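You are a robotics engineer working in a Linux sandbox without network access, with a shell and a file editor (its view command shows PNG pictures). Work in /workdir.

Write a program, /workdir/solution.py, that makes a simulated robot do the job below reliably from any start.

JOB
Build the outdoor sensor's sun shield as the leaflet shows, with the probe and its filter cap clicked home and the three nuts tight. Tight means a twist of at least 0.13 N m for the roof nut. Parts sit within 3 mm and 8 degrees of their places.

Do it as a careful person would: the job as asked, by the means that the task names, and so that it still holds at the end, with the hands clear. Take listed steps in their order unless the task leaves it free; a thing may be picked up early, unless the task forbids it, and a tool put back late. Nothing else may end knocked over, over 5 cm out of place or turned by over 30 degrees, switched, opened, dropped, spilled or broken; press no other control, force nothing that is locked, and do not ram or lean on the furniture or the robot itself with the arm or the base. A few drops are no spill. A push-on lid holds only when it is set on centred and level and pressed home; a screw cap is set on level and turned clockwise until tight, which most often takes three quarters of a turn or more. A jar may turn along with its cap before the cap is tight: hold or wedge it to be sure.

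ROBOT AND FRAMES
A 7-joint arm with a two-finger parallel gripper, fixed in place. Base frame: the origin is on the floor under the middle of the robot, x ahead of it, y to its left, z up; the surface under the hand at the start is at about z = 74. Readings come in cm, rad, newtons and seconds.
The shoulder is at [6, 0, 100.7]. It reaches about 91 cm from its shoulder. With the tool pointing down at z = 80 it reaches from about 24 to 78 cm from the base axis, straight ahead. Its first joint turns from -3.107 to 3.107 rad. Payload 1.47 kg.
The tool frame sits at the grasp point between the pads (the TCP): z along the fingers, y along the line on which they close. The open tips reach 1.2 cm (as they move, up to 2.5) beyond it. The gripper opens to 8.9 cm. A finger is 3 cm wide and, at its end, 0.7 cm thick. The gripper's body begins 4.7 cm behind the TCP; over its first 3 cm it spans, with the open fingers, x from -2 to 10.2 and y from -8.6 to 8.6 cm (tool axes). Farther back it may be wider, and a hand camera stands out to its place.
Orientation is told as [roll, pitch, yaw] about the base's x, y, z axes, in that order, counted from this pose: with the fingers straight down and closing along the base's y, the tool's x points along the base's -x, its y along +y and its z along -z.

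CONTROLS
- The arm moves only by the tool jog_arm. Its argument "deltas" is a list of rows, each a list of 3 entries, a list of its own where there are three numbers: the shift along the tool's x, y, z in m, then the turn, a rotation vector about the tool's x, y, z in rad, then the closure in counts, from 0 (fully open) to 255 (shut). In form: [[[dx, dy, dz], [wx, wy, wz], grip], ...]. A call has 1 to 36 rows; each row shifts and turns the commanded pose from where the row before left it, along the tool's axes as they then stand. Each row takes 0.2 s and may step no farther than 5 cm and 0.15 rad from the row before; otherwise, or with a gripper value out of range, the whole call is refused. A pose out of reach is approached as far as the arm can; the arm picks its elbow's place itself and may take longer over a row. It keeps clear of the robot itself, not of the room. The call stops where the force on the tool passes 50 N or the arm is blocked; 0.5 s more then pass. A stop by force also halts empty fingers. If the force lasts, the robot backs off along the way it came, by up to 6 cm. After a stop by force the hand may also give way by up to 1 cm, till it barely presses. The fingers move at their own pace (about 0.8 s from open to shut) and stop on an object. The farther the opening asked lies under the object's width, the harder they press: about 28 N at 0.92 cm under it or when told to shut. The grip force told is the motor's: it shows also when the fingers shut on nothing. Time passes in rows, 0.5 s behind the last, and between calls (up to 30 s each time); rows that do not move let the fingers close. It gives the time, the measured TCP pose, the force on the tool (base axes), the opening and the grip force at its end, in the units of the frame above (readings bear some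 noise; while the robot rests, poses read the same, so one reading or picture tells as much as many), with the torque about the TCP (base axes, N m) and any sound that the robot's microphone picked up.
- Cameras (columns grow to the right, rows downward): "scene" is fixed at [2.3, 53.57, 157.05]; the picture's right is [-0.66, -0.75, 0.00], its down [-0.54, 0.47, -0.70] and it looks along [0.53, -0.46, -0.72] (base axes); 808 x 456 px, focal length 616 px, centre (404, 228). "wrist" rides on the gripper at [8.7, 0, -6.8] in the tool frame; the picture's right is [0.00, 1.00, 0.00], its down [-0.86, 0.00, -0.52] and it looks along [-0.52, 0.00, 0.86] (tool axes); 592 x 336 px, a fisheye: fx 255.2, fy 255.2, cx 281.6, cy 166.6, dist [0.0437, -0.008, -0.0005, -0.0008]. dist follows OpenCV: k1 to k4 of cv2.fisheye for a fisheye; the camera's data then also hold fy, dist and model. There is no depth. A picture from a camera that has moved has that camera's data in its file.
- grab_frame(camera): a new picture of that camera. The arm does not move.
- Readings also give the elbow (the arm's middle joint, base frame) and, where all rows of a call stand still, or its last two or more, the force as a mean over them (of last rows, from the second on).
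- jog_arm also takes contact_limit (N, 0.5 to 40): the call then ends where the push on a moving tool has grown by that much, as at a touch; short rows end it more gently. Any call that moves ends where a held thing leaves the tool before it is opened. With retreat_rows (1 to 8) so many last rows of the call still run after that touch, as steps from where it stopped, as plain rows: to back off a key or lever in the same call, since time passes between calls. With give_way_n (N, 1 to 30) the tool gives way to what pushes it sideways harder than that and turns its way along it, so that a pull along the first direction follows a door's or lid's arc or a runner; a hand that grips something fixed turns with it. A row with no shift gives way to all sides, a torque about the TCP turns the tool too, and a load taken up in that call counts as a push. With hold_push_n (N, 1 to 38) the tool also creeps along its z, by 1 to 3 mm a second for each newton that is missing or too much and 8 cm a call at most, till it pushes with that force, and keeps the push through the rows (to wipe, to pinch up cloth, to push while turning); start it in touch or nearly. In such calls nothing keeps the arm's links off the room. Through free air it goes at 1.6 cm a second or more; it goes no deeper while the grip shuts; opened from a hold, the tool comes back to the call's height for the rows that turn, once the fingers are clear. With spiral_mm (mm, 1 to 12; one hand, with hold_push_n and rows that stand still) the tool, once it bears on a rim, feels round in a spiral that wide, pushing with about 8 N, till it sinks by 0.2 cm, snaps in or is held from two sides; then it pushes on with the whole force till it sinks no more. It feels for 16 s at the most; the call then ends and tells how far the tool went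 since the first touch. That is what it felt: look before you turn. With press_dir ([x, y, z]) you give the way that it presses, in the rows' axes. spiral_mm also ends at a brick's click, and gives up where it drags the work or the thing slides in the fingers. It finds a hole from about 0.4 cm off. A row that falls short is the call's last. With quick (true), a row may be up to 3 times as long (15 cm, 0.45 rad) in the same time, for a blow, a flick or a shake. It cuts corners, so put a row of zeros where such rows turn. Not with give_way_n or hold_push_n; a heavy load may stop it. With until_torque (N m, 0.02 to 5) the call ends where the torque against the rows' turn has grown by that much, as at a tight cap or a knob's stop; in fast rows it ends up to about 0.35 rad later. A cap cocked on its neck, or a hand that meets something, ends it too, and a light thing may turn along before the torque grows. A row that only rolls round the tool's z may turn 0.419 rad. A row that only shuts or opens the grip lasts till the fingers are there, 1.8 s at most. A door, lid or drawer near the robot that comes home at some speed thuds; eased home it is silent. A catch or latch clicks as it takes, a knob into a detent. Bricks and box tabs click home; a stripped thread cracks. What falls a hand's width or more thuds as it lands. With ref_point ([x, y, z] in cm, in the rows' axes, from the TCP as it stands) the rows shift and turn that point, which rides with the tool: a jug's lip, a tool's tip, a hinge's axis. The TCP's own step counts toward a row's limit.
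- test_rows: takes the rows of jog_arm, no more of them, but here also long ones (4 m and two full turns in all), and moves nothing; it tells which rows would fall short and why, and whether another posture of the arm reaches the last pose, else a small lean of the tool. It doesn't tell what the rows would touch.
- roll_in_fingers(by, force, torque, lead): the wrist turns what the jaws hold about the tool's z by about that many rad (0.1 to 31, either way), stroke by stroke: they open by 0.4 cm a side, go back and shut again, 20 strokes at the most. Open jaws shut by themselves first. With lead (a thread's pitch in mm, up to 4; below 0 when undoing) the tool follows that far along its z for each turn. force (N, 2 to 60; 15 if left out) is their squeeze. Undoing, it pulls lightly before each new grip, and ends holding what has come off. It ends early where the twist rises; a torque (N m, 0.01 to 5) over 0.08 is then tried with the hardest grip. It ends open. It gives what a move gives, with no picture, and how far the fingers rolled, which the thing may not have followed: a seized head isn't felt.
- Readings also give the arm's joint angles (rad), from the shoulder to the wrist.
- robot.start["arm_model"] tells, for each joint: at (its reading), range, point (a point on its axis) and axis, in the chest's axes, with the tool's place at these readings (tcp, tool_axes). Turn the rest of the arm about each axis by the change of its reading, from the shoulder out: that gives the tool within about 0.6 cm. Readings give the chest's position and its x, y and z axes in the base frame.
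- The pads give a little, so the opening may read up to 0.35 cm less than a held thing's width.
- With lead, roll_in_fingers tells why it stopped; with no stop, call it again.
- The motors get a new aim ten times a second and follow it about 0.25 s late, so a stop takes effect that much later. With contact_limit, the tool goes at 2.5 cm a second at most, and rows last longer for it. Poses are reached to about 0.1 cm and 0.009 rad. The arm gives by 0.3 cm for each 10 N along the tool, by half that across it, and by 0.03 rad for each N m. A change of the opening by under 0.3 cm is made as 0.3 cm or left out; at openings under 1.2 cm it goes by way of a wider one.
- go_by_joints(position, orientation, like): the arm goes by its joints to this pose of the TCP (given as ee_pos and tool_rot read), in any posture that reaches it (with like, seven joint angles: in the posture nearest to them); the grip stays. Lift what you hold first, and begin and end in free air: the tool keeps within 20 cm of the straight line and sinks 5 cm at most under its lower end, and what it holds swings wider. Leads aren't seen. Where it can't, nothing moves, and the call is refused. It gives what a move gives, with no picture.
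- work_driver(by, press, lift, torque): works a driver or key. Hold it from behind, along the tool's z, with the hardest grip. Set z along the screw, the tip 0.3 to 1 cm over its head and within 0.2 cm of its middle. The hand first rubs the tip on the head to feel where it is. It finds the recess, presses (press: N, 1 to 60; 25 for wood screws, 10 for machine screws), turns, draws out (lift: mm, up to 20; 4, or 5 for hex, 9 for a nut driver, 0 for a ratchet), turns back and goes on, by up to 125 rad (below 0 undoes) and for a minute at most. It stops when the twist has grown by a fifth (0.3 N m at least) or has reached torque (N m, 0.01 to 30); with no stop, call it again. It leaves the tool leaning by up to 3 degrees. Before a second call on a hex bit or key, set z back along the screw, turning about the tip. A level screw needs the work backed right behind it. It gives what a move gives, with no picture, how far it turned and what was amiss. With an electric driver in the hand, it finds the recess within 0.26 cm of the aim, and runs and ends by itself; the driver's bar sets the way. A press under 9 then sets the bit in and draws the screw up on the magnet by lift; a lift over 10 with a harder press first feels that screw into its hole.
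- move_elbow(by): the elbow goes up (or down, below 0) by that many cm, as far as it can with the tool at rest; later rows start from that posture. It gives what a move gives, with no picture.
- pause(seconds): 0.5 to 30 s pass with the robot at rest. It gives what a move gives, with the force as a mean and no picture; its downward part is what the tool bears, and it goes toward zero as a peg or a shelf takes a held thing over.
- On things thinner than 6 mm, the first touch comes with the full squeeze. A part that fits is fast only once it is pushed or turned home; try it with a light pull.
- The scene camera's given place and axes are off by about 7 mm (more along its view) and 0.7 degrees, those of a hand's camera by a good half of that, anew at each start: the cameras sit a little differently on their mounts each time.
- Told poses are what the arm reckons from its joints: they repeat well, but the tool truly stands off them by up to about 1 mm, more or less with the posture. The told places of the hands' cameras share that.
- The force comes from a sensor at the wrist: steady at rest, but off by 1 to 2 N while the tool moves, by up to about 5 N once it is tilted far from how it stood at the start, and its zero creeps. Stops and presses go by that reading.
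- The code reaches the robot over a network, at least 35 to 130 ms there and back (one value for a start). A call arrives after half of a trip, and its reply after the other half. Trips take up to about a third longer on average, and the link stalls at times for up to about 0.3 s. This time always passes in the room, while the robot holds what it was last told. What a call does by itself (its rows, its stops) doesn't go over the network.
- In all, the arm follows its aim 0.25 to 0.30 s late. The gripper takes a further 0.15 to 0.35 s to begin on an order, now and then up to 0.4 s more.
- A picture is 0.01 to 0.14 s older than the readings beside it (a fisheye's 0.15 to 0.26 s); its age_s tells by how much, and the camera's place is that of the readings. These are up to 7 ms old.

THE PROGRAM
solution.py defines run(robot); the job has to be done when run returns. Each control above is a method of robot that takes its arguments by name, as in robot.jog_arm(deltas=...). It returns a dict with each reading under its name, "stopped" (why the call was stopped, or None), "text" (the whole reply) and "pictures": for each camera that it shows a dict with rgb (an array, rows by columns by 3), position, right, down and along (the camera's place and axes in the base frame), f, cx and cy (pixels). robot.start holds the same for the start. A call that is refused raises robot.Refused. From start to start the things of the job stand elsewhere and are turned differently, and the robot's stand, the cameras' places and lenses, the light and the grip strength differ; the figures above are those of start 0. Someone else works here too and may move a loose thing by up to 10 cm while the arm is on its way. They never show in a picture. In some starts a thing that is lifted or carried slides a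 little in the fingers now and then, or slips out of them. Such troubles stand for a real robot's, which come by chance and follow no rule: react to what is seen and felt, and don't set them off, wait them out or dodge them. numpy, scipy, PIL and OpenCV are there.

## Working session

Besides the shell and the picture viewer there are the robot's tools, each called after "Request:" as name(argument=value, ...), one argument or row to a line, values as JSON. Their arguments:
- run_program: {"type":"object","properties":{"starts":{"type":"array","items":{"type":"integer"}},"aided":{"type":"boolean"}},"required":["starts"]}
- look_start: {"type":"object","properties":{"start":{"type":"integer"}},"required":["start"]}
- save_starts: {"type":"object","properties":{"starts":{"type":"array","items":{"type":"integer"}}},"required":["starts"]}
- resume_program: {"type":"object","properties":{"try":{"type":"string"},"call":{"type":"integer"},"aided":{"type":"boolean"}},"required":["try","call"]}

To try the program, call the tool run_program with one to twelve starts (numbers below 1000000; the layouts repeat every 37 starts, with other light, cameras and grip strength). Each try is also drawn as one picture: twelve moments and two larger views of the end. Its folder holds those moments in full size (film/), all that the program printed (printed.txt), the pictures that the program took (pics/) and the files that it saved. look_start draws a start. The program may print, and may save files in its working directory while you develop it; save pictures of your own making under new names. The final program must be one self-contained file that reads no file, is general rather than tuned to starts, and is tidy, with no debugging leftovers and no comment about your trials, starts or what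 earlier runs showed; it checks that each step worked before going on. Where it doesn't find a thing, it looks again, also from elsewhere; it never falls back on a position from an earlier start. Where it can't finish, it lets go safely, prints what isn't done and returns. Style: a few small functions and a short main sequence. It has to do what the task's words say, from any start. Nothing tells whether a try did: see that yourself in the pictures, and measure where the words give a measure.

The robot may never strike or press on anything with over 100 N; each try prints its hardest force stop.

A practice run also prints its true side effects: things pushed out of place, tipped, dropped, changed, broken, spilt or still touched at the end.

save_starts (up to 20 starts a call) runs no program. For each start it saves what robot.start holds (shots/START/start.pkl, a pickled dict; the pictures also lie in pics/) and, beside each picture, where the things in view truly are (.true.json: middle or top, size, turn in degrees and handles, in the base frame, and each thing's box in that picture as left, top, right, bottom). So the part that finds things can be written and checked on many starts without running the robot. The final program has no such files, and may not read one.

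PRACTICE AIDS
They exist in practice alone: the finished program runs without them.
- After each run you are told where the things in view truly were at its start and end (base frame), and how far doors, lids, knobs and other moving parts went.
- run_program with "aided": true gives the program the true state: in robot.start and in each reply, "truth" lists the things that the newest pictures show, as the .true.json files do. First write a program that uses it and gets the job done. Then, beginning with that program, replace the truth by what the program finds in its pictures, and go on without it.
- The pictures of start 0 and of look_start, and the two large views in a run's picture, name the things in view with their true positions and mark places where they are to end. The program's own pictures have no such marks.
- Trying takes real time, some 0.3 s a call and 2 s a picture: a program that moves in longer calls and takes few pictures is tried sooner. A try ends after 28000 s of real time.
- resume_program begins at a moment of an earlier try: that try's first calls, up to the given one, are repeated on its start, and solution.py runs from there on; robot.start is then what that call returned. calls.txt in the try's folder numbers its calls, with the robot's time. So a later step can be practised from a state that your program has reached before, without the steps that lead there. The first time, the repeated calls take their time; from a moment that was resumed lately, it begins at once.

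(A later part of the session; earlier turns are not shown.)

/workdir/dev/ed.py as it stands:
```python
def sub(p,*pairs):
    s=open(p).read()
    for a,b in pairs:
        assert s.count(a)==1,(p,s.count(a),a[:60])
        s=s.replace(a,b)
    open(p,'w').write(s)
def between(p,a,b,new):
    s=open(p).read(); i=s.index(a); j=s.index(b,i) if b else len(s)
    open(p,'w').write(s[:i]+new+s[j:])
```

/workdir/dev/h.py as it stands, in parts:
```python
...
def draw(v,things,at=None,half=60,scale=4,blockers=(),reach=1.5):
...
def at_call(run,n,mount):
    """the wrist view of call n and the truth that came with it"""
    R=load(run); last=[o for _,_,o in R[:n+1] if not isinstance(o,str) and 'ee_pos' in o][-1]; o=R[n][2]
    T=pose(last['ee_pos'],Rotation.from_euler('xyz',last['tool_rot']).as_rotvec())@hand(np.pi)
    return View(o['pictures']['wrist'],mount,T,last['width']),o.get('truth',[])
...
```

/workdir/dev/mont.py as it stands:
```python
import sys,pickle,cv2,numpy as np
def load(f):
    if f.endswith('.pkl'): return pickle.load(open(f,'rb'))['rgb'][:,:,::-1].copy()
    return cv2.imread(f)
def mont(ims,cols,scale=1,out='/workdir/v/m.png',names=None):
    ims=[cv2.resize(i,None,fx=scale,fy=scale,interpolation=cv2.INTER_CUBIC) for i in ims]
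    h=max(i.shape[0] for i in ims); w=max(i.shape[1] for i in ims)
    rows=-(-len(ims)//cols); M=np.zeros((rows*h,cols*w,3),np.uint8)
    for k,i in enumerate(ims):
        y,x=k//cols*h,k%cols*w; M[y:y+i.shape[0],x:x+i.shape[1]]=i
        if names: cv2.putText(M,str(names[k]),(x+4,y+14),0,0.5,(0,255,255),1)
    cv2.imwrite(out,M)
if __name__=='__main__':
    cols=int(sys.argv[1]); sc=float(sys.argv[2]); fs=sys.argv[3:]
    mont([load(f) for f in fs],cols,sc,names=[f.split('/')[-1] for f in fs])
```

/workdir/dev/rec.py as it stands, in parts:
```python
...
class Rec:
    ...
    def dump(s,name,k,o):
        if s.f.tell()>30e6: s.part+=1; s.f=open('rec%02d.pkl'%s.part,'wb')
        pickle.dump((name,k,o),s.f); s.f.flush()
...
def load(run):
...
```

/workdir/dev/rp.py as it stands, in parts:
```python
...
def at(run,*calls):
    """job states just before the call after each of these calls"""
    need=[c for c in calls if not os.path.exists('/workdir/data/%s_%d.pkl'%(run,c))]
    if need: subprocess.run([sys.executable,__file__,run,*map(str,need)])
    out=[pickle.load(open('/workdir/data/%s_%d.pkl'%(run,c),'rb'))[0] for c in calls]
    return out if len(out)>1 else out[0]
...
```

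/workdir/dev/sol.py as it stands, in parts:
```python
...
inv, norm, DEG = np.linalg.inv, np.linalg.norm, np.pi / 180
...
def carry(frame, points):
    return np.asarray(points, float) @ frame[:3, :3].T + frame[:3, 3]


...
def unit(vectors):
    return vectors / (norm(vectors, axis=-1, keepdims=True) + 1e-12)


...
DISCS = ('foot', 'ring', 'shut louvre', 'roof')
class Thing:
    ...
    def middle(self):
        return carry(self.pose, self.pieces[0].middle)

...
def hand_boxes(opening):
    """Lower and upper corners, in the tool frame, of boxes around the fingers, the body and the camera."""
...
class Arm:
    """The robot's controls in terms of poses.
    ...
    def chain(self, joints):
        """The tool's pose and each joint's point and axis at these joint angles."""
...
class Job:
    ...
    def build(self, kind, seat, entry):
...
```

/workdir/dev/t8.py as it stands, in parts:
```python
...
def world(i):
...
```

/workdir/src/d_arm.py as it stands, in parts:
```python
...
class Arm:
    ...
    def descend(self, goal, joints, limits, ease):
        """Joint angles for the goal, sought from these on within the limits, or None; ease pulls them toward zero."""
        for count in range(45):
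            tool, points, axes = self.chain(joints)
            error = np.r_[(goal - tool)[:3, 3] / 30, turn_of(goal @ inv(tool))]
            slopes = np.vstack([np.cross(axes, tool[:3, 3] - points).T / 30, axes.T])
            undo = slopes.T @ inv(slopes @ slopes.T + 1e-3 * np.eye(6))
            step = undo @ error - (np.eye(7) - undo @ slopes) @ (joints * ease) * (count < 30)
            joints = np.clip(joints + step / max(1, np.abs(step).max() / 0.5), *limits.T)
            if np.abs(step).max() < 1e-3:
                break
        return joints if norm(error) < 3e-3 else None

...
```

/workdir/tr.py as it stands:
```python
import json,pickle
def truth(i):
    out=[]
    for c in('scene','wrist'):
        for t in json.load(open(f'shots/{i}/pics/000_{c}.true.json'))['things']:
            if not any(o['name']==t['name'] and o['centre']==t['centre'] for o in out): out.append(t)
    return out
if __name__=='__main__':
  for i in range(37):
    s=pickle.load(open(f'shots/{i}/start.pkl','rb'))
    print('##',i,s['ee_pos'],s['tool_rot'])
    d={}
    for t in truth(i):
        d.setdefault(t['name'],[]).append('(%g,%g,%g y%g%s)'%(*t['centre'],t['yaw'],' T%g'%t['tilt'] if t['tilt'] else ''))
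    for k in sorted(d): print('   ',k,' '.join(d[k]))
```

```bash
cd /workdir; python3 - <<'E'
import sys; sys.path.insert(0,'dev')
from ed import *
sub('src/d_arm.py',("            if np.abs(step).max() < 1e-3:\n","            if np.abs(step).max() < 1e-3 and norm(error) < 2e-3:\n"))
E
cat > dev/L.sh <<'E'
#!/bin/bash
# L.sh run from-call to-call : compact log
awk -v a=$2 -v b=${3:-99999} '/^#/{n=substr($1,2)+0} n>=a&&n<=b' runs/$1/log.txt | sed -E 's/([0-9]\.[0-9]{2})[0-9]+/\1/g; s/ +/ /g; s/ t[0-9]+ [0-9]{6} / /; s/go_by_joints REFUSED it found no way there; nothing moved/REFUSED/; s/stopped in row/STOP/; s/: the force on the tool changed.*//; s/<build.*[a-z>] \[/ [/; s/, /,/g' | grep -v '^ *File\|~~\|\^\^\| pic '
E
chmod +x dev/L.sh; dev/L.sh 020_start27 75 | grep -v 'creep\|refit' | cut -c1-210
```

```text
#75 jog grip<hover [75.97,-10.91,86.71] F [0.0,0.3,-0.1] w 3.15 
#76 go_ travel<hover<pick<build [74.77,-12.06,81.55] F [0.5,0.5,-0.2] w 3.15 
 !! cap: it is not where it was; looking again
#78 go_ travel<view_of<survey<take_stock [64.9,-17.99,105.5] F [0.0,0.5,-0.1] w 3.15 
#80 go_ travel<view_of<survey<take_stock [64.35,-1.8,103.62] F [0.0,0.2,0.2] w 3.15 
#82 go_ travel<view_of<survey<take_stock [60.72,-4.24,98.03] F [-0.2,0.6,-0.2] w 3.15 
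#84 go_ travel<view_of<survey<take_stock [57.88,-24.77,98.07] F [-0.3,0.5,-0.1] w 3.15 
#86 go_ travel<view_of<survey<take_stock [55.78,-28.26,103.64] F [0.1,0.5,0.0] w 3.15 
#88 go_ travel<view_of<look_at_foot<take_stock [60.6,-14.5,96.72] F [0.1,0.5,-0.2] w 3.15 
 > stock [ 62. -14.74 76.38] 0.21
#90 go_ travel<view_of<find<hover [75.56,-7.76,89.72] F [0.3,0.5,-0.3] w 3.15 
#91 jog travel<view_of<find [75.53,-7.81,86.71] F [-0.2,0.2,-0.1] w 3.15 
#93 go_ travel<view_of<find<hover [70.53,-3.08,82.99] F [0.4,0.3,0.0] w 3.15 
 > mouth 0.05 0.87
 > grasp 0.61 0 True 245.24
#95 go_ travel<hover<pick<build [77.32,-8.29,84.57] F [0.1,0.3,0.1] w 3.15 
#96 jog travel<hover<pick [77.3,-8.34,81.54] F [0.3,0.1,0.2] w 3.15 
 > mouth -0.84 0.23
 > grasp 6.46 2 False 65.63
#98 go_ travel<hover<pick<build [77.43,-7.95,84.13] F [0.1,0.2,-0.2] w 3.15 
#99 jog travel<hover<pick [77.39,-7.94,81.21] F [0.2,0.3,-0.1] w 3.15 
 > mouth 0.57 0.64
 > grasp 6.47 2 False 66.4
#101 jog pick [77.44,-7.92,78.59] F [0.4,0.4,0.2] w 3.15 
#107 jog grip<pick [77.44,-7.94,77.62] F [-0.1,0.2,0.4] w 1.56 
#108 jog pick<build [77.53,-7.93,79.05] F [0.0,0.1,-0.5] w 1.56 
#109 jog pick<build [77.51,-7.94,81.58] F [0.0,0.2,-0.3] w 1.56 
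 > held False 0.19 [-0.09 -0.05 -0.01] 0.0 0.23 [-0.24 0.01 -0. ] 0.0
 > mouth 0.71 0.89
#111 go_ travel<put_down [66.12,-0.88,85.58] F [0.2,0.2,-0.3] w 1.56 
#112 jog travel<put_down<build [66.07,-0.89,79.55] F [0.0,0.3,0.1] w 1.56 
 > put [66.09 -1. 75.8 ] [ 0.5 -0.87 -0. ] -60.0 -0.28
#113 jog put_down [66.08,-0.88,78.04] F [0.0,0.3,0.1] w 1.56 
#114 jog put_down<build [66.15,-0.89,77.61] F [-0.4,0.0,1.2] w 1.56 
#115 jog grip<put_down [66.15,-0.89,77.61] F [0.1,0.0,0.2] w 2.76 
#116 jog put_down<build [66.13,-0.89,80.6] F [0.1,0.0,-0.1] w 2.76 
#117 go_ travel<view_of<find<hover [64.22,-0.96,86.71] F [0.0,0.2,-0.1] w 2.76 
#119 go_ travel<view_of<find<hover [67.1,0.65,86.69] F [0.0,0.4,-0.1] w 2.76 
 > mouth 0.17 0.78
 > grasp 0.94 0 False -59.97
#121 jog grip<hover [67.06,0.63,86.71] F [-0.1,0.4,-0.3] w 3.24 
#122 go_ travel<hover<pick<build [66.24,-1.0,81.55] F [0.1,0.4,0.1] w 3.24 
 > mouth 0.84 0.65
 > grasp 1.03 0 False -60.16
#124 jog grip<hover [66.23,-1.0,81.53] F [0.1,0.4,0.2] w 2.23 
#125 jog pick [66.28,-0.89,78.98] F [0.1,0.5,0.0] w 2.23 
#131 jog grip<pick [66.32,-0.86,78.08] F [0.2,0.6,0.1] w 1.61 
#132 jog pick<build [66.29,-0.86,79.63] F [0.1,0.5,-0.2] w 1.61 
#133 jog pick<build [66.25,-0.87,82.06] F [-0.1,0.7,-0.2] w 1.61 
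 > held False 0.53 [-0.01 0.03 -0. ] 0.0 0.54 [-0. 0.02 -0.01] 0.0
 > mouth 0.94 0.73
#135 jog travel<approach [66.29,-0.94,97.08] F [-0.1,0.6,-0.3] w 1.61 
#136 REFUSED {'position': [59.71,-14.78,114.29],'orientation': [-0.00,1.04,3.14],'like': [-0.76,-0.00,0.18,1.83,-2.12,-0.60,1.89]}
#137 jog travel<approach [66.25,-0.94,100.04] F [0.3,0.4,-0.6] w 1.61 
#138 REFUSED {'position': [59.71,-14.78,120.29],'orientation': [-0.00,1.04,3.14],'like': [-0.74,0.02,0.21,1.56,-2.39,-0.71,2.24]}
#139 REFUSED {'position': [59.71,-14.78,96.29],'orientation': [-0.00,1.04,3.14],'like': [-0.68,0.18,0.12,2.44,-0.86,-0.63,0.43]}
#140 REFUSED {'position': [63.11,-12.75,99.30],'orientation': [0.00,1.04,1.05],'like': [0.21,0.91,-0.21,0.87,-0.72,1.93,2.06]}
 !! cap: it cannot be brought to its place; looking again
#141 REFUSED {'position': [66.11,-0.67,86.08],'orientation': [-1.11e-16,-0.52,-1.57],'like': [0.25,0.61,-0.11,1.54,-0.50,1.12,-1.16]}
#142 REFUSED {'position': [66.11,-0.67,101.08],'orientation': [-1.11e-16,-0.52,-1.57],'like': [0.26,0.49,-0.11,1.31,-0.46,1.44,-1.32]}
#143 REFUSED {'position': [66.11,-0.67,80.08],'orientation': [-1.11e-16,-0.52,-1.57],'like': [0.25,0.70,-0.12,1.57,-0.51,1.01,-1.10]}
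#144 REFUSED {'position': [70.11,17.32,83.08],'orientation': [-1.11e-16,-0.52,-1.57],'like': [0.47,1.08,-0.11,0.81,-0.37,1.47,-1.07]}
#145 REFUSED {'position': [70.11,17.32,90.08],'orientation': [-1.11e-16,-0.52,-1.57],'like': [0.47,1.07,-0.11,0.63,-0.37,1.64,-1.14]}
#146 REFUSED {'position': [70.11,17.32,80.08],'orientation': [-1.11e-16,-0.52,-1.57],'like': [0.47,1.11,-0.10,0.83,-0.38,1.42,-1.05]}
#147 REFUSED {'position': [69.95,17.29,83.08],'orientation': [-2.22e-16,-0.52,-1.04],'like': [0.51,0.77,-0.14,1.39,-0.51,0.97,-1.38]}
#148 REFUSED {'position': [69.95,17.29,90.08],'orientation': [-2.22e-16,-0.52,-1.04],'like': [0.51,0.68,-0.13,1.34,-0.48,1.10,-1.45]}
#149 REFUSED {'position': [69.95,17.29,80.08],'orientation': [-2.22e-16,-0.52,-1.04],'like': [0.51,0.82,-0.14,1.40,-0.52,0.92,-1.35]}
#150 REFUSED {'position': [66.11,-0.67,86.08],'orientation': [-1.11e-16,-0.52,-1.57],'like': [0.25,0.61,-0.11,1.54,-0.50,1.12,-1.16]}
#151 REFUSED {'position': [66.11,-0.67,101.08],'orientation': [-1.11e-16,-0.52,-1.57],'like': [0.26,0.49,-0.11,1.31,-0.46,1.44,-1.32]}
#152 REFUSED {'position': [66.11,-0.67,80.08],'orientation': [-1.11e-16,-0.52,-1.57],'like': [0.25,0.70,-0.12,1.57,-0.51,1.01,-1.10]}
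#153 REFUSED {'position': [70.11,17.32,83.08],'orientation': [-1.11e-16,-0.52,-1.57],'like': [0.47,1.08,-0.11,0.81,-0.37,1.47,-1.07]}
#154 REFUSED {'position': [70.11,17.32,90.08],'orientation': [-1.11e-16,-0.52,-1.57],'like': [0.47,1.07,-0.11,0.63,-0.37,1.64,-1.14]}
#155 REFUSED {'position': [70.11,17.32,80.08],'orientation': [-1.11e-16,-0.52,-1.57],'like': [0.47,1.11,-0.10,0.83,-0.38,1.42,-1.05]}
#156 REFUSED {'position': [69.95,17.29,83.08],'orientation': [-2.22e-16,-0.52,-1.04],'like': [0.51,0.77,-0.14,1.39,-0.51,0.97,-1.38]}
#157 REFUSED {'position': [69.95,17.29,90.08],'orientation': [-2.22e-16,-0.52,-1.04],'like': [0.51,0.68,-0.13,1.34,-0.48,1.10,-1.45]}
#158 REFUSED {'position': [69.95,17.29,80.08],'orientation': [-2.22e-16,-0.52,-1.04],'like': [0.51,0.82,-0.14,1.40,-0.52,0.92,-1.35]}
Traceback (most recent call last):
sol.GiveUp: there is no place to put the cap down
```

```bash
cd /workdir; cat > dev/t26.py <<'E'
from h import *
class R: pass
rows=[]
for run in sorted(glob.glob('runs/020*')):
    Rr=load(run[5:]); r=R(); r.start=Rr[0][2]; arm=Arm(r); last=r.start
    for n,(nm,k,o) in enumerate(Rr):
        if nm=='go_by_joints':
            a,b=np.array(last['joint angles']),np.array(k['like']); P=np.array([arm.chain(j)[0][:3,3] for j in np.linspace(a,b,20)])
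            u=unit(P[-1]-P[0]); d=P-P[0]; s=np.clip(d@u,0,norm(P[-1]-P[0])); dev=norm(d-s[:,None]*u,axis=1).max(); sink=min(P[0,2],P[-1,2])-P[:,2].min()
            rows.append(dict(run=run[9:],n=n,ok=not isinstance(o,str),a=a,b=b,dev=dev,sink=sink,w=last['width'],g=last['grip_force'],got=None if isinstance(o,str) else np.array(o['joint angles']),dt=None if isinstance(o,str) else o['time']-last['time'],p=P[0],q=P[-1]))
        if not isinstance(o,str) and 'ee_pos' in o: last=o
pickle.dump(rows,open('data/go020.pkl','wb'))
E
python3 dev/t26.py; cat > /tmp/x.py <<'E'
import pickle,numpy as np
np.set_printoptions(precision=2,suppress=True,linewidth=200,floatmode='fixed')
R=pickle.load(open('/workdir/data/go020.pkl','rb')); last=None
for r in R:
    if not r['ok'] and not(r['run']=='start27' and r['n']>143):
        print(r['run'][5:],r['n'],r['a'],r['b'],'dev %.0f sink %.1f'%(r['dev'],r['sink']),'H' if r['g']>5 else '')
print(max(r['dev'] for r in R if r['ok']),max(r['sink'] for r in R if r['ok']))
E
python3 /tmp/x.py
```

```text
0 115 [0.02 1.09 0.08 0.62 0.23 1.87 0.63] [ 0.00 -0.21 -0.01  2.80 -0.02 -0.50  0.01] dev 9 sink 0.1 H
0 116 [0.02 1.09 0.08 0.62 0.23 1.87 0.63] [ 0.00 -0.21 -0.01  2.80 -0.02 -0.50  0.01] dev 9 sink 0.1 H
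0 117 [0.02 1.09 0.08 0.62 0.23 1.87 0.63] [ 0.45  0.84 -0.18  0.87 -0.66  2.17  2.19] dev 3 sink 0.0 H
0 543 [ 0.39 -0.52 -0.12  2.73 -0.47  0.45 -2.48] [-0.53 -0.07  0.00  2.62 -1.23 -0.72  0.65] dev 4 sink 0.0 H
0 545 [ 0.45 -0.61 -0.13  2.62 -0.40  0.66 -2.55] [-0.53 -0.15 -0.01  2.51 -1.46 -0.69  0.93] dev 6 sink 0.0 H
0 547 [ 0.47 -0.63 -0.13  2.54 -0.37  0.75 -2.58] [-0.53 -0.21 -0.01  2.35 -1.73 -0.69  1.29] dev 8 sink 0.0 H
0 548 [ 0.47 -0.63 -0.13  2.54 -0.37  0.75 -2.58] [-0.52  0.02  0.01  2.67 -1.07 -0.77  0.46] dev 5 sink 0.0 H
0 549 [ 0.47 -0.63 -0.13  2.54 -0.37  0.75 -2.58] [-0.16 -0.23 -0.05  2.84 -0.38 -0.53  0.21] dev 3 sink 0.0 H
13 308 [-0.29  0.70 -0.01  1.26  0.01  1.18  2.09] [-0.70  0.62  0.15  2.17 -0.71 -0.71  0.18] dev 10 sink 2.6 
15 151 [-0.20  0.87  0.07  0.78  0.33  1.87  0.81] [-0.49 -0.17 -0.06  2.60 -1.09 -0.53  0.72] dev 21 sink 1.6 H
15 153 [-0.20  0.95  0.08  0.54  0.33  2.01  0.86] [-0.55 -0.23  0.03  1.95 -2.29 -0.61  2.12] dev 30 sink 0.0 H
15 154 [-0.20  0.95  0.08  0.54  0.33  2.01  0.86] [-0.50 -0.00  0.02  2.71 -0.69 -0.68  0.31] dev 20 sink 2.4 H
15 155 [-0.20  0.95  0.08  0.54  0.33  2.01  0.86] [ 0.32  0.71 -0.22  0.90 -0.78  2.13  1.98] dev 4 sink 1.3 H
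15 156 [-0.20  0.95  0.08  0.54  0.33  2.01  0.86] [ 0.31  0.69 -0.18  1.17 -0.71  1.96  2.18] dev 5 sink 3.7 H
15 157 [-0.20  0.95  0.08  0.54  0.33  2.01  0.86] [ 0.12  1.18 -0.05  0.50 -0.18  1.94 -0.46] dev 0 sink 0.0 H
15 158 [-0.20  0.95  0.08  0.54  0.33  2.01  0.86] [ 0.12  1.15 -0.05  0.64 -0.18  1.83 -0.44] dev 0 sink 0.0 H
15 196 [-0.11  1.12  0.02  0.64  0.20  1.85  0.43] [-0.50 -0.16 -0.05  2.60 -1.09 -0.53  0.72] dev 22 sink 0.0 H
15 267 [ 0.17  1.22 -0.13  0.58 -0.30  1.66 -0.92] [-0.52 -0.10 -0.01  2.65 -0.89 -0.59  0.52] dev 17 sink 0.0 H
15 269 [ 0.17  1.25 -0.15  0.43 -0.28  1.77 -0.96] [-0.50 -0.01  0.01  2.70 -0.71 -0.68  0.33] dev 17 sink 0.0 H
17 37 [ 0.13  0.88 -0.29  1.13 -0.80  1.46  1.98] [-0.74 -0.06  0.05  2.43 -1.34 -0.60  0.91] dev 9 sink 0.0 H
17 39 [ 0.13  0.84 -0.31  1.05 -0.80  1.53  1.88] [-0.74 -0.11  0.04  2.29 -1.62 -0.59  1.24] dev 12 sink 0.0 H
17 41 [ 0.12  0.86 -0.34  0.75 -0.78  1.70  1.66] [-0.74 -0.13  0.06  2.10 -1.93 -0.63  1.62] dev 18 sink 0.0 H
17 42 [ 0.12  0.86 -0.34  0.75 -0.78  1.70  1.66] [-0.71  0.07  0.06  2.57 -0.96 -0.68  0.47] dev 16 sink 2.0 H
17 113 [-0.18  1.16  0.07  0.57  0.14  1.89  0.41] [-0.74 -0.14  0.07  2.01 -2.03 -0.66  1.76] dev 29 sink 0.0 H
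17 114 [-0.18  1.16  0.07  0.57  0.14  1.89  0.41] [-0.71  0.08  0.06  2.59 -0.93 -0.70  0.43] dev 21 sink 1.2 H
17 115 [-0.18  1.16  0.07  0.57  0.14  1.89  0.41] [ 0.24  0.65 -0.19  1.21 -0.76  1.90  2.13] dev 2 sink 0.0 H
17 153 [-0.18  1.27  0.08  0.36  0.12  2.00  0.41] [-0.74 -0.00  0.06  2.53 -1.13 -0.64  0.65] dev 24 sink 0.3 H
17 154 [-0.18  1.27  0.08  0.36  0.12  2.00  0.41] [-0.72  0.07  0.07  2.58 -0.95 -0.69  0.46] dev 23 sink 1.0 H
17 155 [-0.18  1.27  0.08  0.36  0.12  2.00  0.41] [ 0.25  0.69 -0.22  0.86 -0.83  2.10  1.87] dev 1 sink 0.0 H
17 156 [-0.18  1.27  0.08  0.36  0.12  2.00  0.41] [ 0.23  0.66 -0.17  1.28 -0.74  1.83  2.19] dev 1 sink 0.0 H
17 194 [-0.18  1.22  0.08  0.45  0.12  1.95  0.41] [-0.74 -0.00  0.06  2.53 -1.13 -0.65  0.65] dev 23 sink 0.3 H
17 195 [-0.18  1.22  0.08  0.45  0.12  1.95  0.41] [-0.72  0.07  0.06  2.58 -0.95 -0.70  0.46] dev 22 sink 1.1 H
17 196 [-0.18  1.22  0.08  0.45  0.12  1.95  0.41] [ 0.25  0.70 -0.23  0.84 -0.83  2.11  1.86] dev 2 sink 0.0 H
17 197 [-0.18  1.22  0.08  0.45  0.12  1.95  0.41] [ 0.23  0.67 -0.18  1.27 -0.74  1.84  2.18] dev 2 sink 0.0 H
17 234 [-0.18  1.23  0.08  0.54  0.12  1.87  0.39] [-0.76 -0.14  0.08  1.99 -2.05 -0.67  1.78] dev 29 sink 0.0 H
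18 89 [-0.39  0.93  0.10  1.04  0.43  1.35  1.15] [-0.51 -0.09 -0.00  2.65 -0.87 -0.59  0.50] dev 16 sink 0.3 H
18 91 [-0.39  0.89  0.10  0.84  0.42  1.57  1.25] [-0.48 -0.18 -0.07  2.55 -1.19 -0.50  0.84] dev 20 sink 0.7 H
27 37 [-1.40  0.76  0.99  1.87 -1.17 -0.09  0.37] [-0.76  0.00  0.17  1.94 -1.98 -0.55  1.71] dev 3 sink 0.0 H
27 39 [-1.59  0.81  1.39  1.83 -1.02  0.22  0.19] [-0.76  0.00  0.17  1.94 -1.98 -0.55  1.71] dev 7 sink 4.5 H
27 41 [-1.61  0.81  1.59  1.67 -0.88  0.47  0.08] [-0.76  0.00  0.17  1.94 -1.98 -0.55  1.71] dev 9 sink 2.2 H
27 136 [-0.23  0.85  0.09  0.81  0.34  1.81  0.93] [-0.77 -0.01  0.18  1.84 -2.12 -0.60  1.89] dev 24 sink 0.2 H
27 138 [-0.23  0.90  0.10  0.64  0.34  1.92  0.97] [-0.75  0.03  0.21  1.57 -2.40 -0.71  2.24] dev 26 sink 0.0 H
27 139 [-0.23  0.90  0.10  0.64  0.34  1.92  0.97] [-0.68  0.18  0.13  2.44 -0.86 -0.63  0.43] dev 17 sink 2.6 H
27 140 [-0.23  0.90  0.10  0.64  0.34  1.92  0.97] [ 0.21  0.92 -0.21  0.87 -0.72  1.93  2.06] dev 6 sink 5.2 H
27 141 [-0.23  0.90  0.10  0.64  0.34  1.92  0.97] [ 0.26  0.62 -0.12  1.55 -0.50  1.12 -1.16] dev 1 sink 0.0 H
27 142 [-0.23  0.90  0.10  0.64  0.34  1.92  0.97] [ 0.27  0.50 -0.12  1.31 -0.46  1.44 -1.32] dev 2 sink 2.0 H
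27 143 [-0.23  0.90  0.10  0.64  0.34  1.92  0.97] [ 0.25  0.71 -0.12  1.57 -0.52  1.01 -1.10] dev 2 sink 0.0 H
28 166 [-0.18  0.15 -0.12  2.19 -0.47  0.34 -2.40] [-0.12 -0.18 -0.25  2.45 -1.09 -0.31  0.85] dev 3 sink 0.0 H
28 168 [-0.18  0.01 -0.08  2.06 -0.33  0.61 -2.56] [-0.12 -0.18 -0.25  2.45 -1.09 -0.31  0.85] dev 3 sink 0.0 H
28 170 [-0.18 -0.01 -0.08  2.00 -0.30  0.69 -2.59] [-0.25 -0.16 -0.10  2.06 -2.19 -0.35  2.03] dev 11 sink 0.0 H
28 171 [-0.18 -0.01 -0.08  2.00 -0.30  0.69 -2.59] [-0.28  0.06  0.03  2.64 -0.35 -0.63  0.17] dev 4 sink 0.0 H
28 215 [ 0.07  0.55 -0.07  1.58 -0.41  0.60 -2.29] [-0.28 -0.13 -0.05  2.54 -0.75 -0.41  0.54] dev 4 sink 0.0 H
28 217 [ 0.06  0.49 -0.04  1.51 -0.38  0.74 -2.35] [ 0.14 -0.18 -0.50  2.25 -1.75 -0.26  1.50] dev 10 sink 0.0 H
28 219 [ 0.05  0.46 -0.02  1.39 -0.34  0.88 -2.40] [ 0.14 -0.18 -0.50  2.25 -1.75 -0.26  1.50] dev 11 sink 0.0 H
28 220 [ 0.05  0.46 -0.02  1.39 -0.34  0.88 -2.40] [-0.29  0.06  0.04  2.63 -0.36 -0.62  0.17] dev 4 sink 0.0 H
29 96 [ 0.24  0.78 -0.11  1.12 -0.46  1.31 -1.38] [-0.26 -0.11 -0.04  2.53 -0.71 -0.40  0.52] dev 7 sink 0.0 H
29 98 [ 0.25  0.80 -0.12  0.81 -0.44  1.57 -1.50] [-0.26 -0.11 -0.04  2.53 -0.71 -0.40  0.52] dev 10 sink 0.0 H
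29 100 [ 0.24  0.87 -0.12  0.61 -0.43  1.69 -1.56] [ 0.21 -0.17 -0.54  2.23 -1.77 -0.25  1.52] dev 20 sink 0.0 H
29 101 [ 0.24  0.87 -0.12  0.61 -0.43  1.69 -1.56] [-0.26  0.07  0.04  2.62 -0.34 -0.62  0.16] dev 10 sink 0.9 H
29 102 [ 0.24  0.87 -0.12  0.61 -0.43  1.69 -1.56] [ 0.35  1.21 -0.43  0.39 -0.53  2.18  1.97] dev 2 sink 0.0 H
29 103 [ 0.24  0.87 -0.12  0.61 -0.43  1.69 -1.56] [ 0.33  1.11 -0.21  0.61 -0.66  2.10  2.12] dev 1 sink 0.0 H
7 39 [ 0.02  1.16 -0.35  0.67 -0.72  1.51  1.79] [-0.93  0.14  0.22  2.20 -1.43 -0.59  0.97] dev 14 sink 0.0 H
7 40 [ 0.02  1.16 -0.35  0.67 -0.72  1.51  1.79] [-0.86  0.24  0.18  2.34 -1.07 -0.64  0.55] dev 12 sink 4.6 H
7 138 [-0.38  0.93  0.13  0.70  0.39  1.67  1.28] [-0.93  0.18  0.23  2.30 -1.21 -0.61  0.70] dev 21 sink 2.6 H
7 139 [-0.38  0.93  0.13  0.70  0.39  1.67  1.28] [-0.89  0.24  0.21  2.36 -1.05 -0.65  0.51] dev 19 sink 3.4 H
8 101 [-0.11  1.05 -0.00  0.68  0.21  1.90  0.43] [-0.66 -0.19  0.10  1.81 -2.33 -0.72  2.17] dev 30 sink 0.0 H
21.328642436141834 7.624848363504725
```

```bash
cd /workdir; cat > /tmp/x.py <<'E'
import pickle,numpy as np
np.set_printoptions(precision=2,suppress=True,linewidth=200,floatmode='fixed')
R=pickle.load(open('/workdir/data/go020.pkl','rb')); last=None
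for i,r in enumerate(R):
    if r['ok'] and r['g']>5 and (not R[i-1]['ok'] or r['b'][5]<0 or r['a'][5]>1.7):
        print(r['run'][5:],r['n'],'*' if not R[i-1]['ok'] else ' ',r['a'],r['b'],'dev %.0f sink %.1f'%(r['dev'],r['sink']),'dt %.1f'%r['dt'],'off %.2f'%np.abs(r['got']-r['b']).max(),'dz %.0f'%(r['q'][2]-r['p'][2]))
E
python3 /tmp/x.py
```

```text
0 38   [-0.51  0.18  0.15  2.35 -0.67 -0.48  0.39] [-0.01 -0.20 -0.00  2.79 -0.02 -0.48  0.01] dev 2 sink 0.0 dt 1.7 off 0.02 dz 1
0 118 * [0.02 1.09 0.08 0.62 0.23 1.87 0.63] [-0.44  0.94  0.22  0.58  0.71  2.32 -2.03] dev 1 sink 0.0 dt 6.6 off 0.01 dz 20
0 551 * [ 0.46 -0.64 -0.11  2.47 -0.34  0.83 -2.62] [-0.08 -0.37 -0.17  2.79 -0.54 -0.36  0.34] dev 3 sink 0.0 dt 4.7 off 0.06 dz -5
15 36   [-0.96  0.35  0.37  2.09 -1.23 -0.48  0.73] [-0.49 -0.16 -0.06  2.56 -1.17 -0.51  0.80] dev 1 sink 0.0 dt 1.4 off 0.02 dz 4
15 159 * [-0.20  0.95  0.08  0.54  0.33  2.01  0.86] [-0.12  1.23  0.06  0.41  0.17  1.98  0.47] dev 0 sink 0.0 dt 4.1 off 0.01 dz -14
15 197 * [-0.11  1.12  0.02  0.64  0.20  1.85  0.43] [-0.50 -0.00  0.02  2.71 -0.69 -0.68  0.31] dev 19 sink 1.2 dt 4.3 off 0.01 dz 11
15 270 * [ 0.17  1.25 -0.15  0.43 -0.28  1.77 -0.96] [ 0.32  0.67 -0.19  1.03 -0.76  2.07  2.06] dev 1 sink 0.0 dt 5.9 off 0.08 dz 23
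16 37   [-1.87  0.56  0.67  1.90 -1.13 -0.25  0.57] [-1.38 -0.02  0.11  2.18 -1.55 -0.42  1.29] dev 2 sink 0.0 dt 1.7 off 0.06 dz 8
17 43 * [ 0.12  0.86 -0.34  0.75 -0.78  1.70  1.66] [ 0.23  0.66 -0.18  1.28 -0.74  1.83  2.18] dev 1 sink 0.0 dt 2.3 off 0.03 dz -10
17 116 * [-0.18  1.16  0.07  0.57  0.14  1.89  0.41] [-0.17  1.17  0.04  0.61  0.15  1.85  0.38] dev 0 sink 0.0 dt 3.2 off 0.02 dz -2
17 157 * [-0.18  1.27  0.08  0.36  0.12  2.00  0.41] [-0.18  1.21  0.04  0.54  0.15  1.89  0.39] dev 0 sink 0.0 dt 3.5 off 0.01 dz -2
17 198 * [-0.18  1.22  0.08  0.45  0.12  1.95  0.41] [-0.17  1.18  0.04  0.58  0.15  1.87  0.38] dev 0 sink 0.0 dt 3.6 off 0.02 dz -2
17 235 * [-0.18  1.23  0.08  0.54  0.12  1.87  0.39] [-0.72  0.08  0.07  2.57 -0.96 -0.70  0.46] dev 21 sink 0.7 dt 6.6 off 0.00 dz 14
18 36   [-0.59  0.60 -0.14  1.80 -1.50 -0.85  0.90] [-0.50 -0.09 -0.01  2.65 -0.86 -0.58  0.50] dev 4 sink 0.0 dt 1.8 off 0.08 dz 6
18 92 * [-0.39  0.89  0.10  0.84  0.42  1.57  1.25] [-0.50 -0.00  0.02  2.70 -0.69 -0.67  0.32] dev 15 sink 3.5 dt 5.4 off 0.04 dz 1
27 43 * [-1.60  0.79  1.62  1.60 -0.84  0.54  0.05] [-0.72  0.11  0.14  2.38 -1.04 -0.57  0.64] dev 10 sink 2.2 dt 2.6 off 0.01 dz -22
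28 38   [-0.85  0.39  0.41  2.06 -0.95 -0.39  0.53] [-0.29 -0.10 -0.03  2.55 -0.69 -0.42  0.49] dev 1 sink 0.0 dt 1.4 off 0.01 dz 4
28 173 * [-0.17 -0.03 -0.08  1.75 -0.24  0.96 -2.67] [ 0.32  1.07 -0.22  0.60 -0.67  2.13  2.08] dev 5 sink 0.0 dt 7.0 off 0.06 dz -16
28 221 * [ 0.05  0.46 -0.02  1.39 -0.34  0.88 -2.40] [ 0.32  1.06 -0.22  0.62 -0.68  2.13  2.08] dev 5 sink 1.5 dt 8.3 off 0.10 dz -5
29 50   [-0.78  0.39  0.37  2.07 -0.87 -0.39  0.49] [-0.26 -0.09 -0.02  2.54 -0.64 -0.41  0.46] dev 1 sink 0.0 dt 1.7 off 0.13 dz 4
29 104 * [ 0.24  0.87 -0.12  0.61 -0.43  1.69 -1.56] [ 0.30  0.27 -0.13  2.16 -0.79  0.42 -1.76] dev 5 sink 0.0 dt 4.8 off 0.05 dz -19
7 42 * [ 0.01  1.15 -0.36  0.60 -0.71  1.55  1.74] [ 0.15  0.83 -0.23  0.95 -0.76  1.88  2.00] dev 0 sink 0.0 dt 1.4 off 0.05 dz 6
7 140 * [-0.38  0.93  0.13  0.70  0.39  1.67  1.28] [ 0.16  0.84 -0.23  0.91 -0.77  1.91  1.99] dev 7 sink 4.1 dt 4.0 off 0.08 dz 6
8 38   [-0.62  0.63 -0.14  1.75 -1.53 -0.87  0.93] [-0.59 -0.07  0.01  2.61 -0.99 -0.61  0.58] dev 3 sink 0.0 dt 1.9 off 0.12 dz 6
8 102 * [-0.11  1.05 -0.00  0.68  0.21  1.90  0.43] [-0.57  0.02  0.02  2.67 -0.80 -0.69  0.37] dev 20 sink 1.9 dt 4.4 off 0.03 dz 8
```

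```bash
cd /workdir; cat > /tmp/x.py <<'E'
import sys; sys.path.insert(0,'/workdir/dev')
from h import *
from t8 import world
arm,_=world(0)
R=pickle.load(open('/workdir/data/go020.pkl','rb')); out=[]
for r in R:
    if r['g']>5:
        boxes=hand_boxes(r['w']); T0=arm.chain(r['a'])[0]; p=carry(T0,(0,0,1.5)); d=[];fa=[]
        for j in np.linspace(r['a'],r['b'],150):
            T,pts,_=arm.chain(j); l=carry(inv(T),p); d.append(norm(np.maximum(np.maximum(boxes[:,0]-l,l-boxes[:,1]),0),axis=-1))
        d=np.array(d).min(0); out.append((d[6:].min(),d[4:6].min(),r['ok'],r['dt'],r['dev'],r['run'][5:],r['n'],r['w']))
for ok in(False,True):
    print(ok,' '.join('%.1f/%.1f%s'%(o[0],o[1],'d' if o[4]>19 else '') for o in sorted(out) if o[2]==ok))
E
python3 /tmp/x.py
```

```text
False 0.0/0.0 0.0/0.0 0.0/0.0 0.0/0.0 0.0/0.0 0.0/0.0 0.0/0.0 0.0/0.0 0.0/0.0 0.0/0.0 0.0/0.0 0.0/0.4 0.0/0.4 0.0/0.5 0.0/0.6 0.0/0.6 0.0/0.7 0.0/0.7 0.0/1.1 0.0/0.0 0.0/0.0 0.3/0.0 0.3/0.0 0.3/0.0 0.5/0.0 0.5/0.0 1.3/0.0 1.5/0.4 2.0/0.0 2.0/0.2 2.1/2.4 2.8/0.2 2.8/0.6 2.9/2.2 3.0/1.3 3.1/2.7 3.4/0.4 3.4/0.3 3.5/0.2 3.6/1.2 4.0/0.9 4.0/0.9 4.6/1.8 5.3/2.1 5.5/2.4 5.6/2.4 6.1/2.7 6.2/2.8 6.2/2.9d 6.2/2.9d 6.2/2.9 6.2/2.9d 6.2/2.9d 6.2/2.9d 6.2/2.8 6.2/2.9 6.2/2.9d 6.2/2.9 6.2/2.9d 6.2/2.9d 6.2/2.9d 6.2/2.9d 6.2/2.9 6.2/2.9d 6.2/2.9d 6.2/2.9d 6.2/2.9d 6.2/2.9d 6.2/2.9 6.2/2.9d 6.2/2.9 6.2/2.9 6.2/2.9 6.2/2.9d 6.2/2.9 6.2/2.9 6.2/2.9 6.2/2.9 6.2/2.9d 6.2/2.9
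True 0.0/0.0 0.0/0.7 0.8/0.4 0.8/0.0 1.5/0.0 1.5/0.1 2.0/0.0 2.6/0.8 4.4/1.2 4.4/1.3 4.5/1.4 4.5/1.8 4.6/1.9 4.6/3.1 4.7/1.9 4.7/2.7 5.2/2.0 5.6/2.4 5.6/2.8 5.7/2.6 5.8/2.8 6.0/3.3 6.1/2.8 6.1/2.8 6.2/2.9 6.2/2.9 6.2/2.9 6.2/2.9 6.2/2.9 6.2/2.9 6.2/3.3 6.2/3.8 6.2/3.8 6.2/3.9 6.2/3.9 6.2/3.9 6.2/3.9 6.2/3.9 6.2/2.9 6.2/2.9 6.2/2.9 6.2/3.9 6.2/2.9 6.2/2.9 6.2/2.9 6.2/2.9 6.2/2.9 6.2/2.9 6.2/2.9 6.2/2.9 6.2/2.9 6.2/2.9 6.2/2.9 6.2/2.9 6.2/2.9 6.2/2.9 6.2/2.9 6.2/2.9 6.2/2.9 6.2/2.9 6.2/2.9 6.2/2.9 6.2/2.9d 6.2/2.9 6.2/2.9d 6.2/2.9 6.2/3.0 6.2/3.4 6.2/3.4 6.2/3.5 6.2/3.5 6.2/3.5 6.2/3.5 6.2/3.6 6.2/3.6 6.2/3.6 6.2/3.7 6.2/3.8 6.2/3.8 6.2/3.8 6.2/3.8 6.2/3.8 6.2/3.8 6.2/3.8 6.2/3.8 6.2/3.8 6.2/3.8 6.2/3.8 6.2/3.9 6.2/3.9 6.2/3.9 6.2/3.9 6.2/3.9 6.2/3.9 6.2/3.9 6.2/3.9 6.2/3.9 6.2/3.9 6.2/3.9 6.2/3.9 6.2/3.9 6.2/3.9 6.2/3.9 6.2/3.9 6.2/3.9 6.2/2.9 6.2/2.9 6.2/3.2 6.2/2.9 6.2/3.8 6.2/3.9 6.2/2.9 6.2/2.9 6.2/2.9 6.2/2.9 6.2/2.9 6.2/3.8 6.2/3.8 6.2/3.9 6.2/3.9 6.2/3.9 6.2/3.9 6.2/3.9
```

```bash
cd /workdir
dev/L.sh 020_start29 104 140 | grep -v 'refit' | cut -c1-170; echo; dev/L.sh 020_start13 17 50 | cut -c1-170 | grep -v 'survey'
```

```text
#104 go_ travel<put_down [61.84,7.16,86.13] F [0.3,0.3,-0.4] w 1.6 
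#105 jog travel<put_down<build [61.87,7.21,80.08] F [0.3,0.4,-0.4] w 1.6 
 > put [62.08 7.01 75.8 ] [-0.87 0.5 0. ] 150.0 -29.8
#106 jog put_down [61.89,7.2,78.52] F [0.4,0.2,-0.4] w 1.6 
#107 jog put_down<build [61.88,7.23,78.09] F [0.2,0.2,1.4] w 1.6 
#108 jog grip<put_down [61.82,7.17,77.97] F [0.2,0.1,-0.2] w 2.82 
#109 jog put_down<build [61.85,7.2,80.94] F [0.5,0.3,-0.2] w 2.82 
#110 jog travel<view_of [61.83,7.17,87.0] F [0.2,0.3,-0.4] w 2.82 
#111 go_ travel<view_of<survey<take_stock [68.39,-6.69,105.64] F [0.4,0.0,-0.2] w 2.82 
#113 go_ travel<view_of<survey<take_stock [68.31,9.13,103.63] F [0.3,0.3,-0.2] w 2.82 
#115 go_ travel<view_of<survey<take_stock [71.26,5.11,98.04] F [0.1,0.2,0.1] w 2.82 
#117 go_ travel<view_of<survey<take_stock [70.7,-14.32,98.04] F [0.2,0.4,0.0] w 2.82 
#119 go_ travel<view_of<survey<take_stock [68.35,-22.65,103.64] F [0.4,0.3,-0.2] w 2.82 
#121 go_ travel<view_of<look_at_foot<take_stock [60.62,-4.89,96.92] F [0.0,0.1,0.1] w 2.82 
 > stock [62.11 -4.9 76.52] 0.16
#123 jog travel<view_of [60.67,-4.92,99.86] F [0.2,0.2,-0.3] w 2.82 
#124 go_ travel<view_of<find<hover [59.93,6.52,89.77] F [0.3,0.6,0.1] w 2.82 
#125 jog travel<view_of<find [59.92,6.52,86.72] F [0.2,0.2,0.0] w 2.82 
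#127 go_ travel<view_of<find<hover [62.95,5.26,86.67] F [0.0,0.2,-0.2] w 2.82 
 > mouth 0.34 0.66
 > grasp 0.82 0 True -29.45
#129 jog grip<hover [62.96,5.26,86.69] F [0.1,0.2,0.0] w 3.2 
#130 go_ travel<hover<pick<build [62.04,6.66,84.52] F [0.1,0.3,0.3] w 3.2 
#131 jog travel<hover<pick [62.07,6.56,81.55] F [0.2,0.2,0.2] w 3.2 
 > mouth -0.84 0.2
 > grasp 0.97 0 False 150.6
#133 jog travel<hover [62.06,6.58,91.48] F [-0.2,0.2,-0.2] w 3.2 
#134 go_ travel<hover<pick<build [61.4,6.95,91.64] F [0.3,0.2,-0.1] w 3.2 
#135 jog travel<hover<pick [61.41,6.95,81.58] F [0.4,0.2,-0.3] w 3.2 
 > mouth 0.84 0.64
 > grasp 0.92 0 False 149.61
#137 jog pick [61.61,6.85,79.01] F [0.2,0.2,-0.4] w 3.2 
#138 jog creep<pick<build [61.57,6.86,78.85] F [0.0,0.0,0.3] w 3.2 STOP 2
#139 jog grip<pick [61.58,6.88,78.85] F [0.2,0.3,0.0] w 3.2 
#140 jog pick<build [61.56,6.91,82.82] F [0.3,0.3,-0.2] w 3.2 
 !! cap: the fingers met something; looking again

#17 jog run<<module> [56.78,-9.75,95.32] F [-0.5,0.1,0.0] w 8.9 
== step 0 probe cpu 27
#18 go_ travel<view_of<find<hover [64.99,-19.42,92.22] F [-0.3,0.1,-0.2] w 8.9 
#19 jog travel<view_of<find [64.98,-19.43,89.23] F [0.2,0.0,0.1] w 8.9 
#21 go_ travel<view_of<find<hover [68.15,-18.72,89.23] F [0.0,0.0,0.1] w 8.9 
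 > refit probe [ 67.5 -19.78 78.3 ] 0.48 0.54
 > grasp 0.52 0 False 0.0
#23 jog grip<hover [68.14,-18.72,89.24] F [-0.1,0.0,0.1] w 2.94 
#24 go_ travel<hover<pick<build [65.53,-19.79,86.32] F [-0.1,-0.9,-0.5] w 2.94 
#25 jog travel<hover<pick [65.56,-19.84,83.36] F [-0.3,-1.2,-0.3] w 2.94 
 > refit probe [ 67.54 -19.66 78.3 ] 0.24 0.05
 !! probe: it is not where it was; looking again
#27 jog travel<view_of [65.51,-19.74,86.4] F [0.0,-1.1,-0.1] w 2.94 
#38 go_ travel<view_of<look_at_foot<take_stock [55.57,-9.52,96.97] F [-0.1,0.1,0.3] w 2.94 
 > stock [56.88 -9.71 76.69] -0.14
#40 go_ travel<view_of<find<hover [65.22,-19.54,89.2] F [-0.5,-0.1,0.0] w 2.94 
#42 go_ travel<view_of<find<hover [68.38,-18.78,89.21] F [0.2,0.1,0.3] w 2.94 
 > refit probe [ 67.49 -19.79 78.3 ] 0.47 0.64
 > grasp 0.52 0 False 0.0
#44 go_ travel<hover<pick<build [65.52,-19.72,86.37] F [-0.2,-0.8,-0.5] w 2.94 
#45 jog travel<hover<pick [65.48,-19.75,83.32] F [-0.1,-0.9,-0.1] w 2.94 
 > refit probe [ 67.64 -19.7 78.3 ] 0.22 0.04
 !! probe: it is not where it was; looking again
#47 jog travel<view_of [65.48,-19.81,86.33] F [0.0,-0.9,0.0] w 2.94 
```

```bash
cd /workdir; cat > /tmp/x.py <<'E'
import sys; sys.path.insert(0,'/workdir/dev')
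from h import *
import rp
job=rp.at('020_start29',136); b=job.bench
print([(t.kind,t.middle.round(1)) for t in b.loose+b.fixed if t.kind not in DISCS])
ims=[]
for n,at in((112,(60.5,5,75)),(114,(60.5,5,75)),(126,(60.5,5,75)),(128,(60.5,5,75)),(136,(60.5,5,75))):
    v,_=at_call('020_start29',n,job.arm.mount); ims.append(draw(v,[],at,half=50,scale=3))
cv2.imwrite('v/m.png',np.hstack(ims))
E
python3 /tmp/x.py; grep -h '> mount' runs/020*/log.txt | cut -c1-60; dev/L.sh 020_start13 1 17 | cut -c1-200 | grep '>'
```

```text
[('cap', array([61.9,  6.7, 75.8])), ('sleeve', array([65.5,  4.9, 75.9])), ('sleeve', array([ 50.5, -11.9,  74.9])), ('sleeve', array([51.3, -7.3, 74.9])), ('nut', array([ 65.6, -15. ,  76.1])), ('nut', array([ 60.5, -15. ,  76.1])), ('nut', array([ 55.8, -15. ,  76.1])), ('holder', array([ 72.1, -15.1,  75.6]))]
   > mount [-0.03 -0.    0.33 -0.36  1.6  -0.9 ]
   > mount [-0.    0.12  0.49 -0.    1.55 -0.94] ['roof', 'r
   > mount [-0.16  0.24 -1.08  0.91  1.26 -0.17]
   > mount [-0.1   0.29 -1.    0.91  1.18 -0.23] ['ring', 'r
   > mount [ 0.33  0.15  0.45 -0.17 -0.22  0.22]
   > mount [ 0.28  0.2   0.54  0.2  -0.14  0.28] ['roof', 'r
   > mount [ 0.08  0.34 -0.32  0.2  -0.01  0.38]
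   > mount [ 0.08  0.34 -0.32  0.2  -0.01  0.38] ['roof', 'r
   > mount [-0.45  0.02  1.31  0.86  0.24 -0.11]
   > mount [-0.41  0.04  1.43  1.24  0.21 -0.14] ['ring', 'r
   > mount [ 0.3   0.17  0.21 -0.06  0.22  0.26]
   > mount [0.24 0.21 0.29 0.28 0.2  0.28] ['ring', 'roof', 
   > mount [ 0.36 -0.03 -0.35 -0.26 -0.92 -0.24]
   > mount [ 0.33 -0.01 -0.32 -0.05 -0.72 -0.11] ['roof', 'r
   > mount [-0.19 -0.08 -0.05  0.21  0.04  0.58]
   > mount [-0.19 -0.09  0.16  0.5   0.01  0.57] ['roof', 'r
   > mount [-0.39 -0.1  -0.72 -0.17  0.23 -0.71]
   > mount [-0.45 -0.   -0.64  0.33  0.39 -0.58] ['ring', 'r
   > mount [-0.07 -0.17 -0.71  0.07  0.34  0.  ]
   > mount [ 0.02 -0.07 -0.58  0.31  0.34 -0.04] ['ring', 'r
   > mount [-0.07  0.04  0.5   0.63 -0.09  0.7 ]
   > mount [-0.11  0.06  0.53  1.02  0.03  0.79] ['roof', 'r
   > mount [ 0.08  0.2   0.38 -0.17  0.67  0.21]
   > mount [0.13 0.38 0.51 0.31 0.57 0.14] ['roof', 'ring', 
 > mount [-0.16 0.24 -1.08 0.91 1.26 -0.17]
#11 go_ travel<get_to_know<run<<module> [56.8,-9.77,95.24] F [0.2,-0.3,0.1] w 8.9 
#13 go_ travel<get_to_know<run<<module> [56.78,-9.76,95.31] F [-0.1,-0.2,-0.2] w 8.9 
#15 go_ travel<get_to_know<run<<module> [56.76,-9.79,95.31] F [-0.4,0.0,-0.1] w 8.9 
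 > foot 0.8 [56.86 -9.68 75.13] [0.08 0.07 0.28] [-0.17 -0.16 0.09]
 > mount [-0.1 0.29 -1. 0.91 1.18 -0.23] ['ring','ring','ring','roof','ring','ring','ring','shut louvre','sleeve','cap','sleeve','sleeve','nut','probe','nut','nut']
#17 jog run<<module> [56.78,-9.75,95.32] F [-0.5,0.1,0.0] w 8.9 
```

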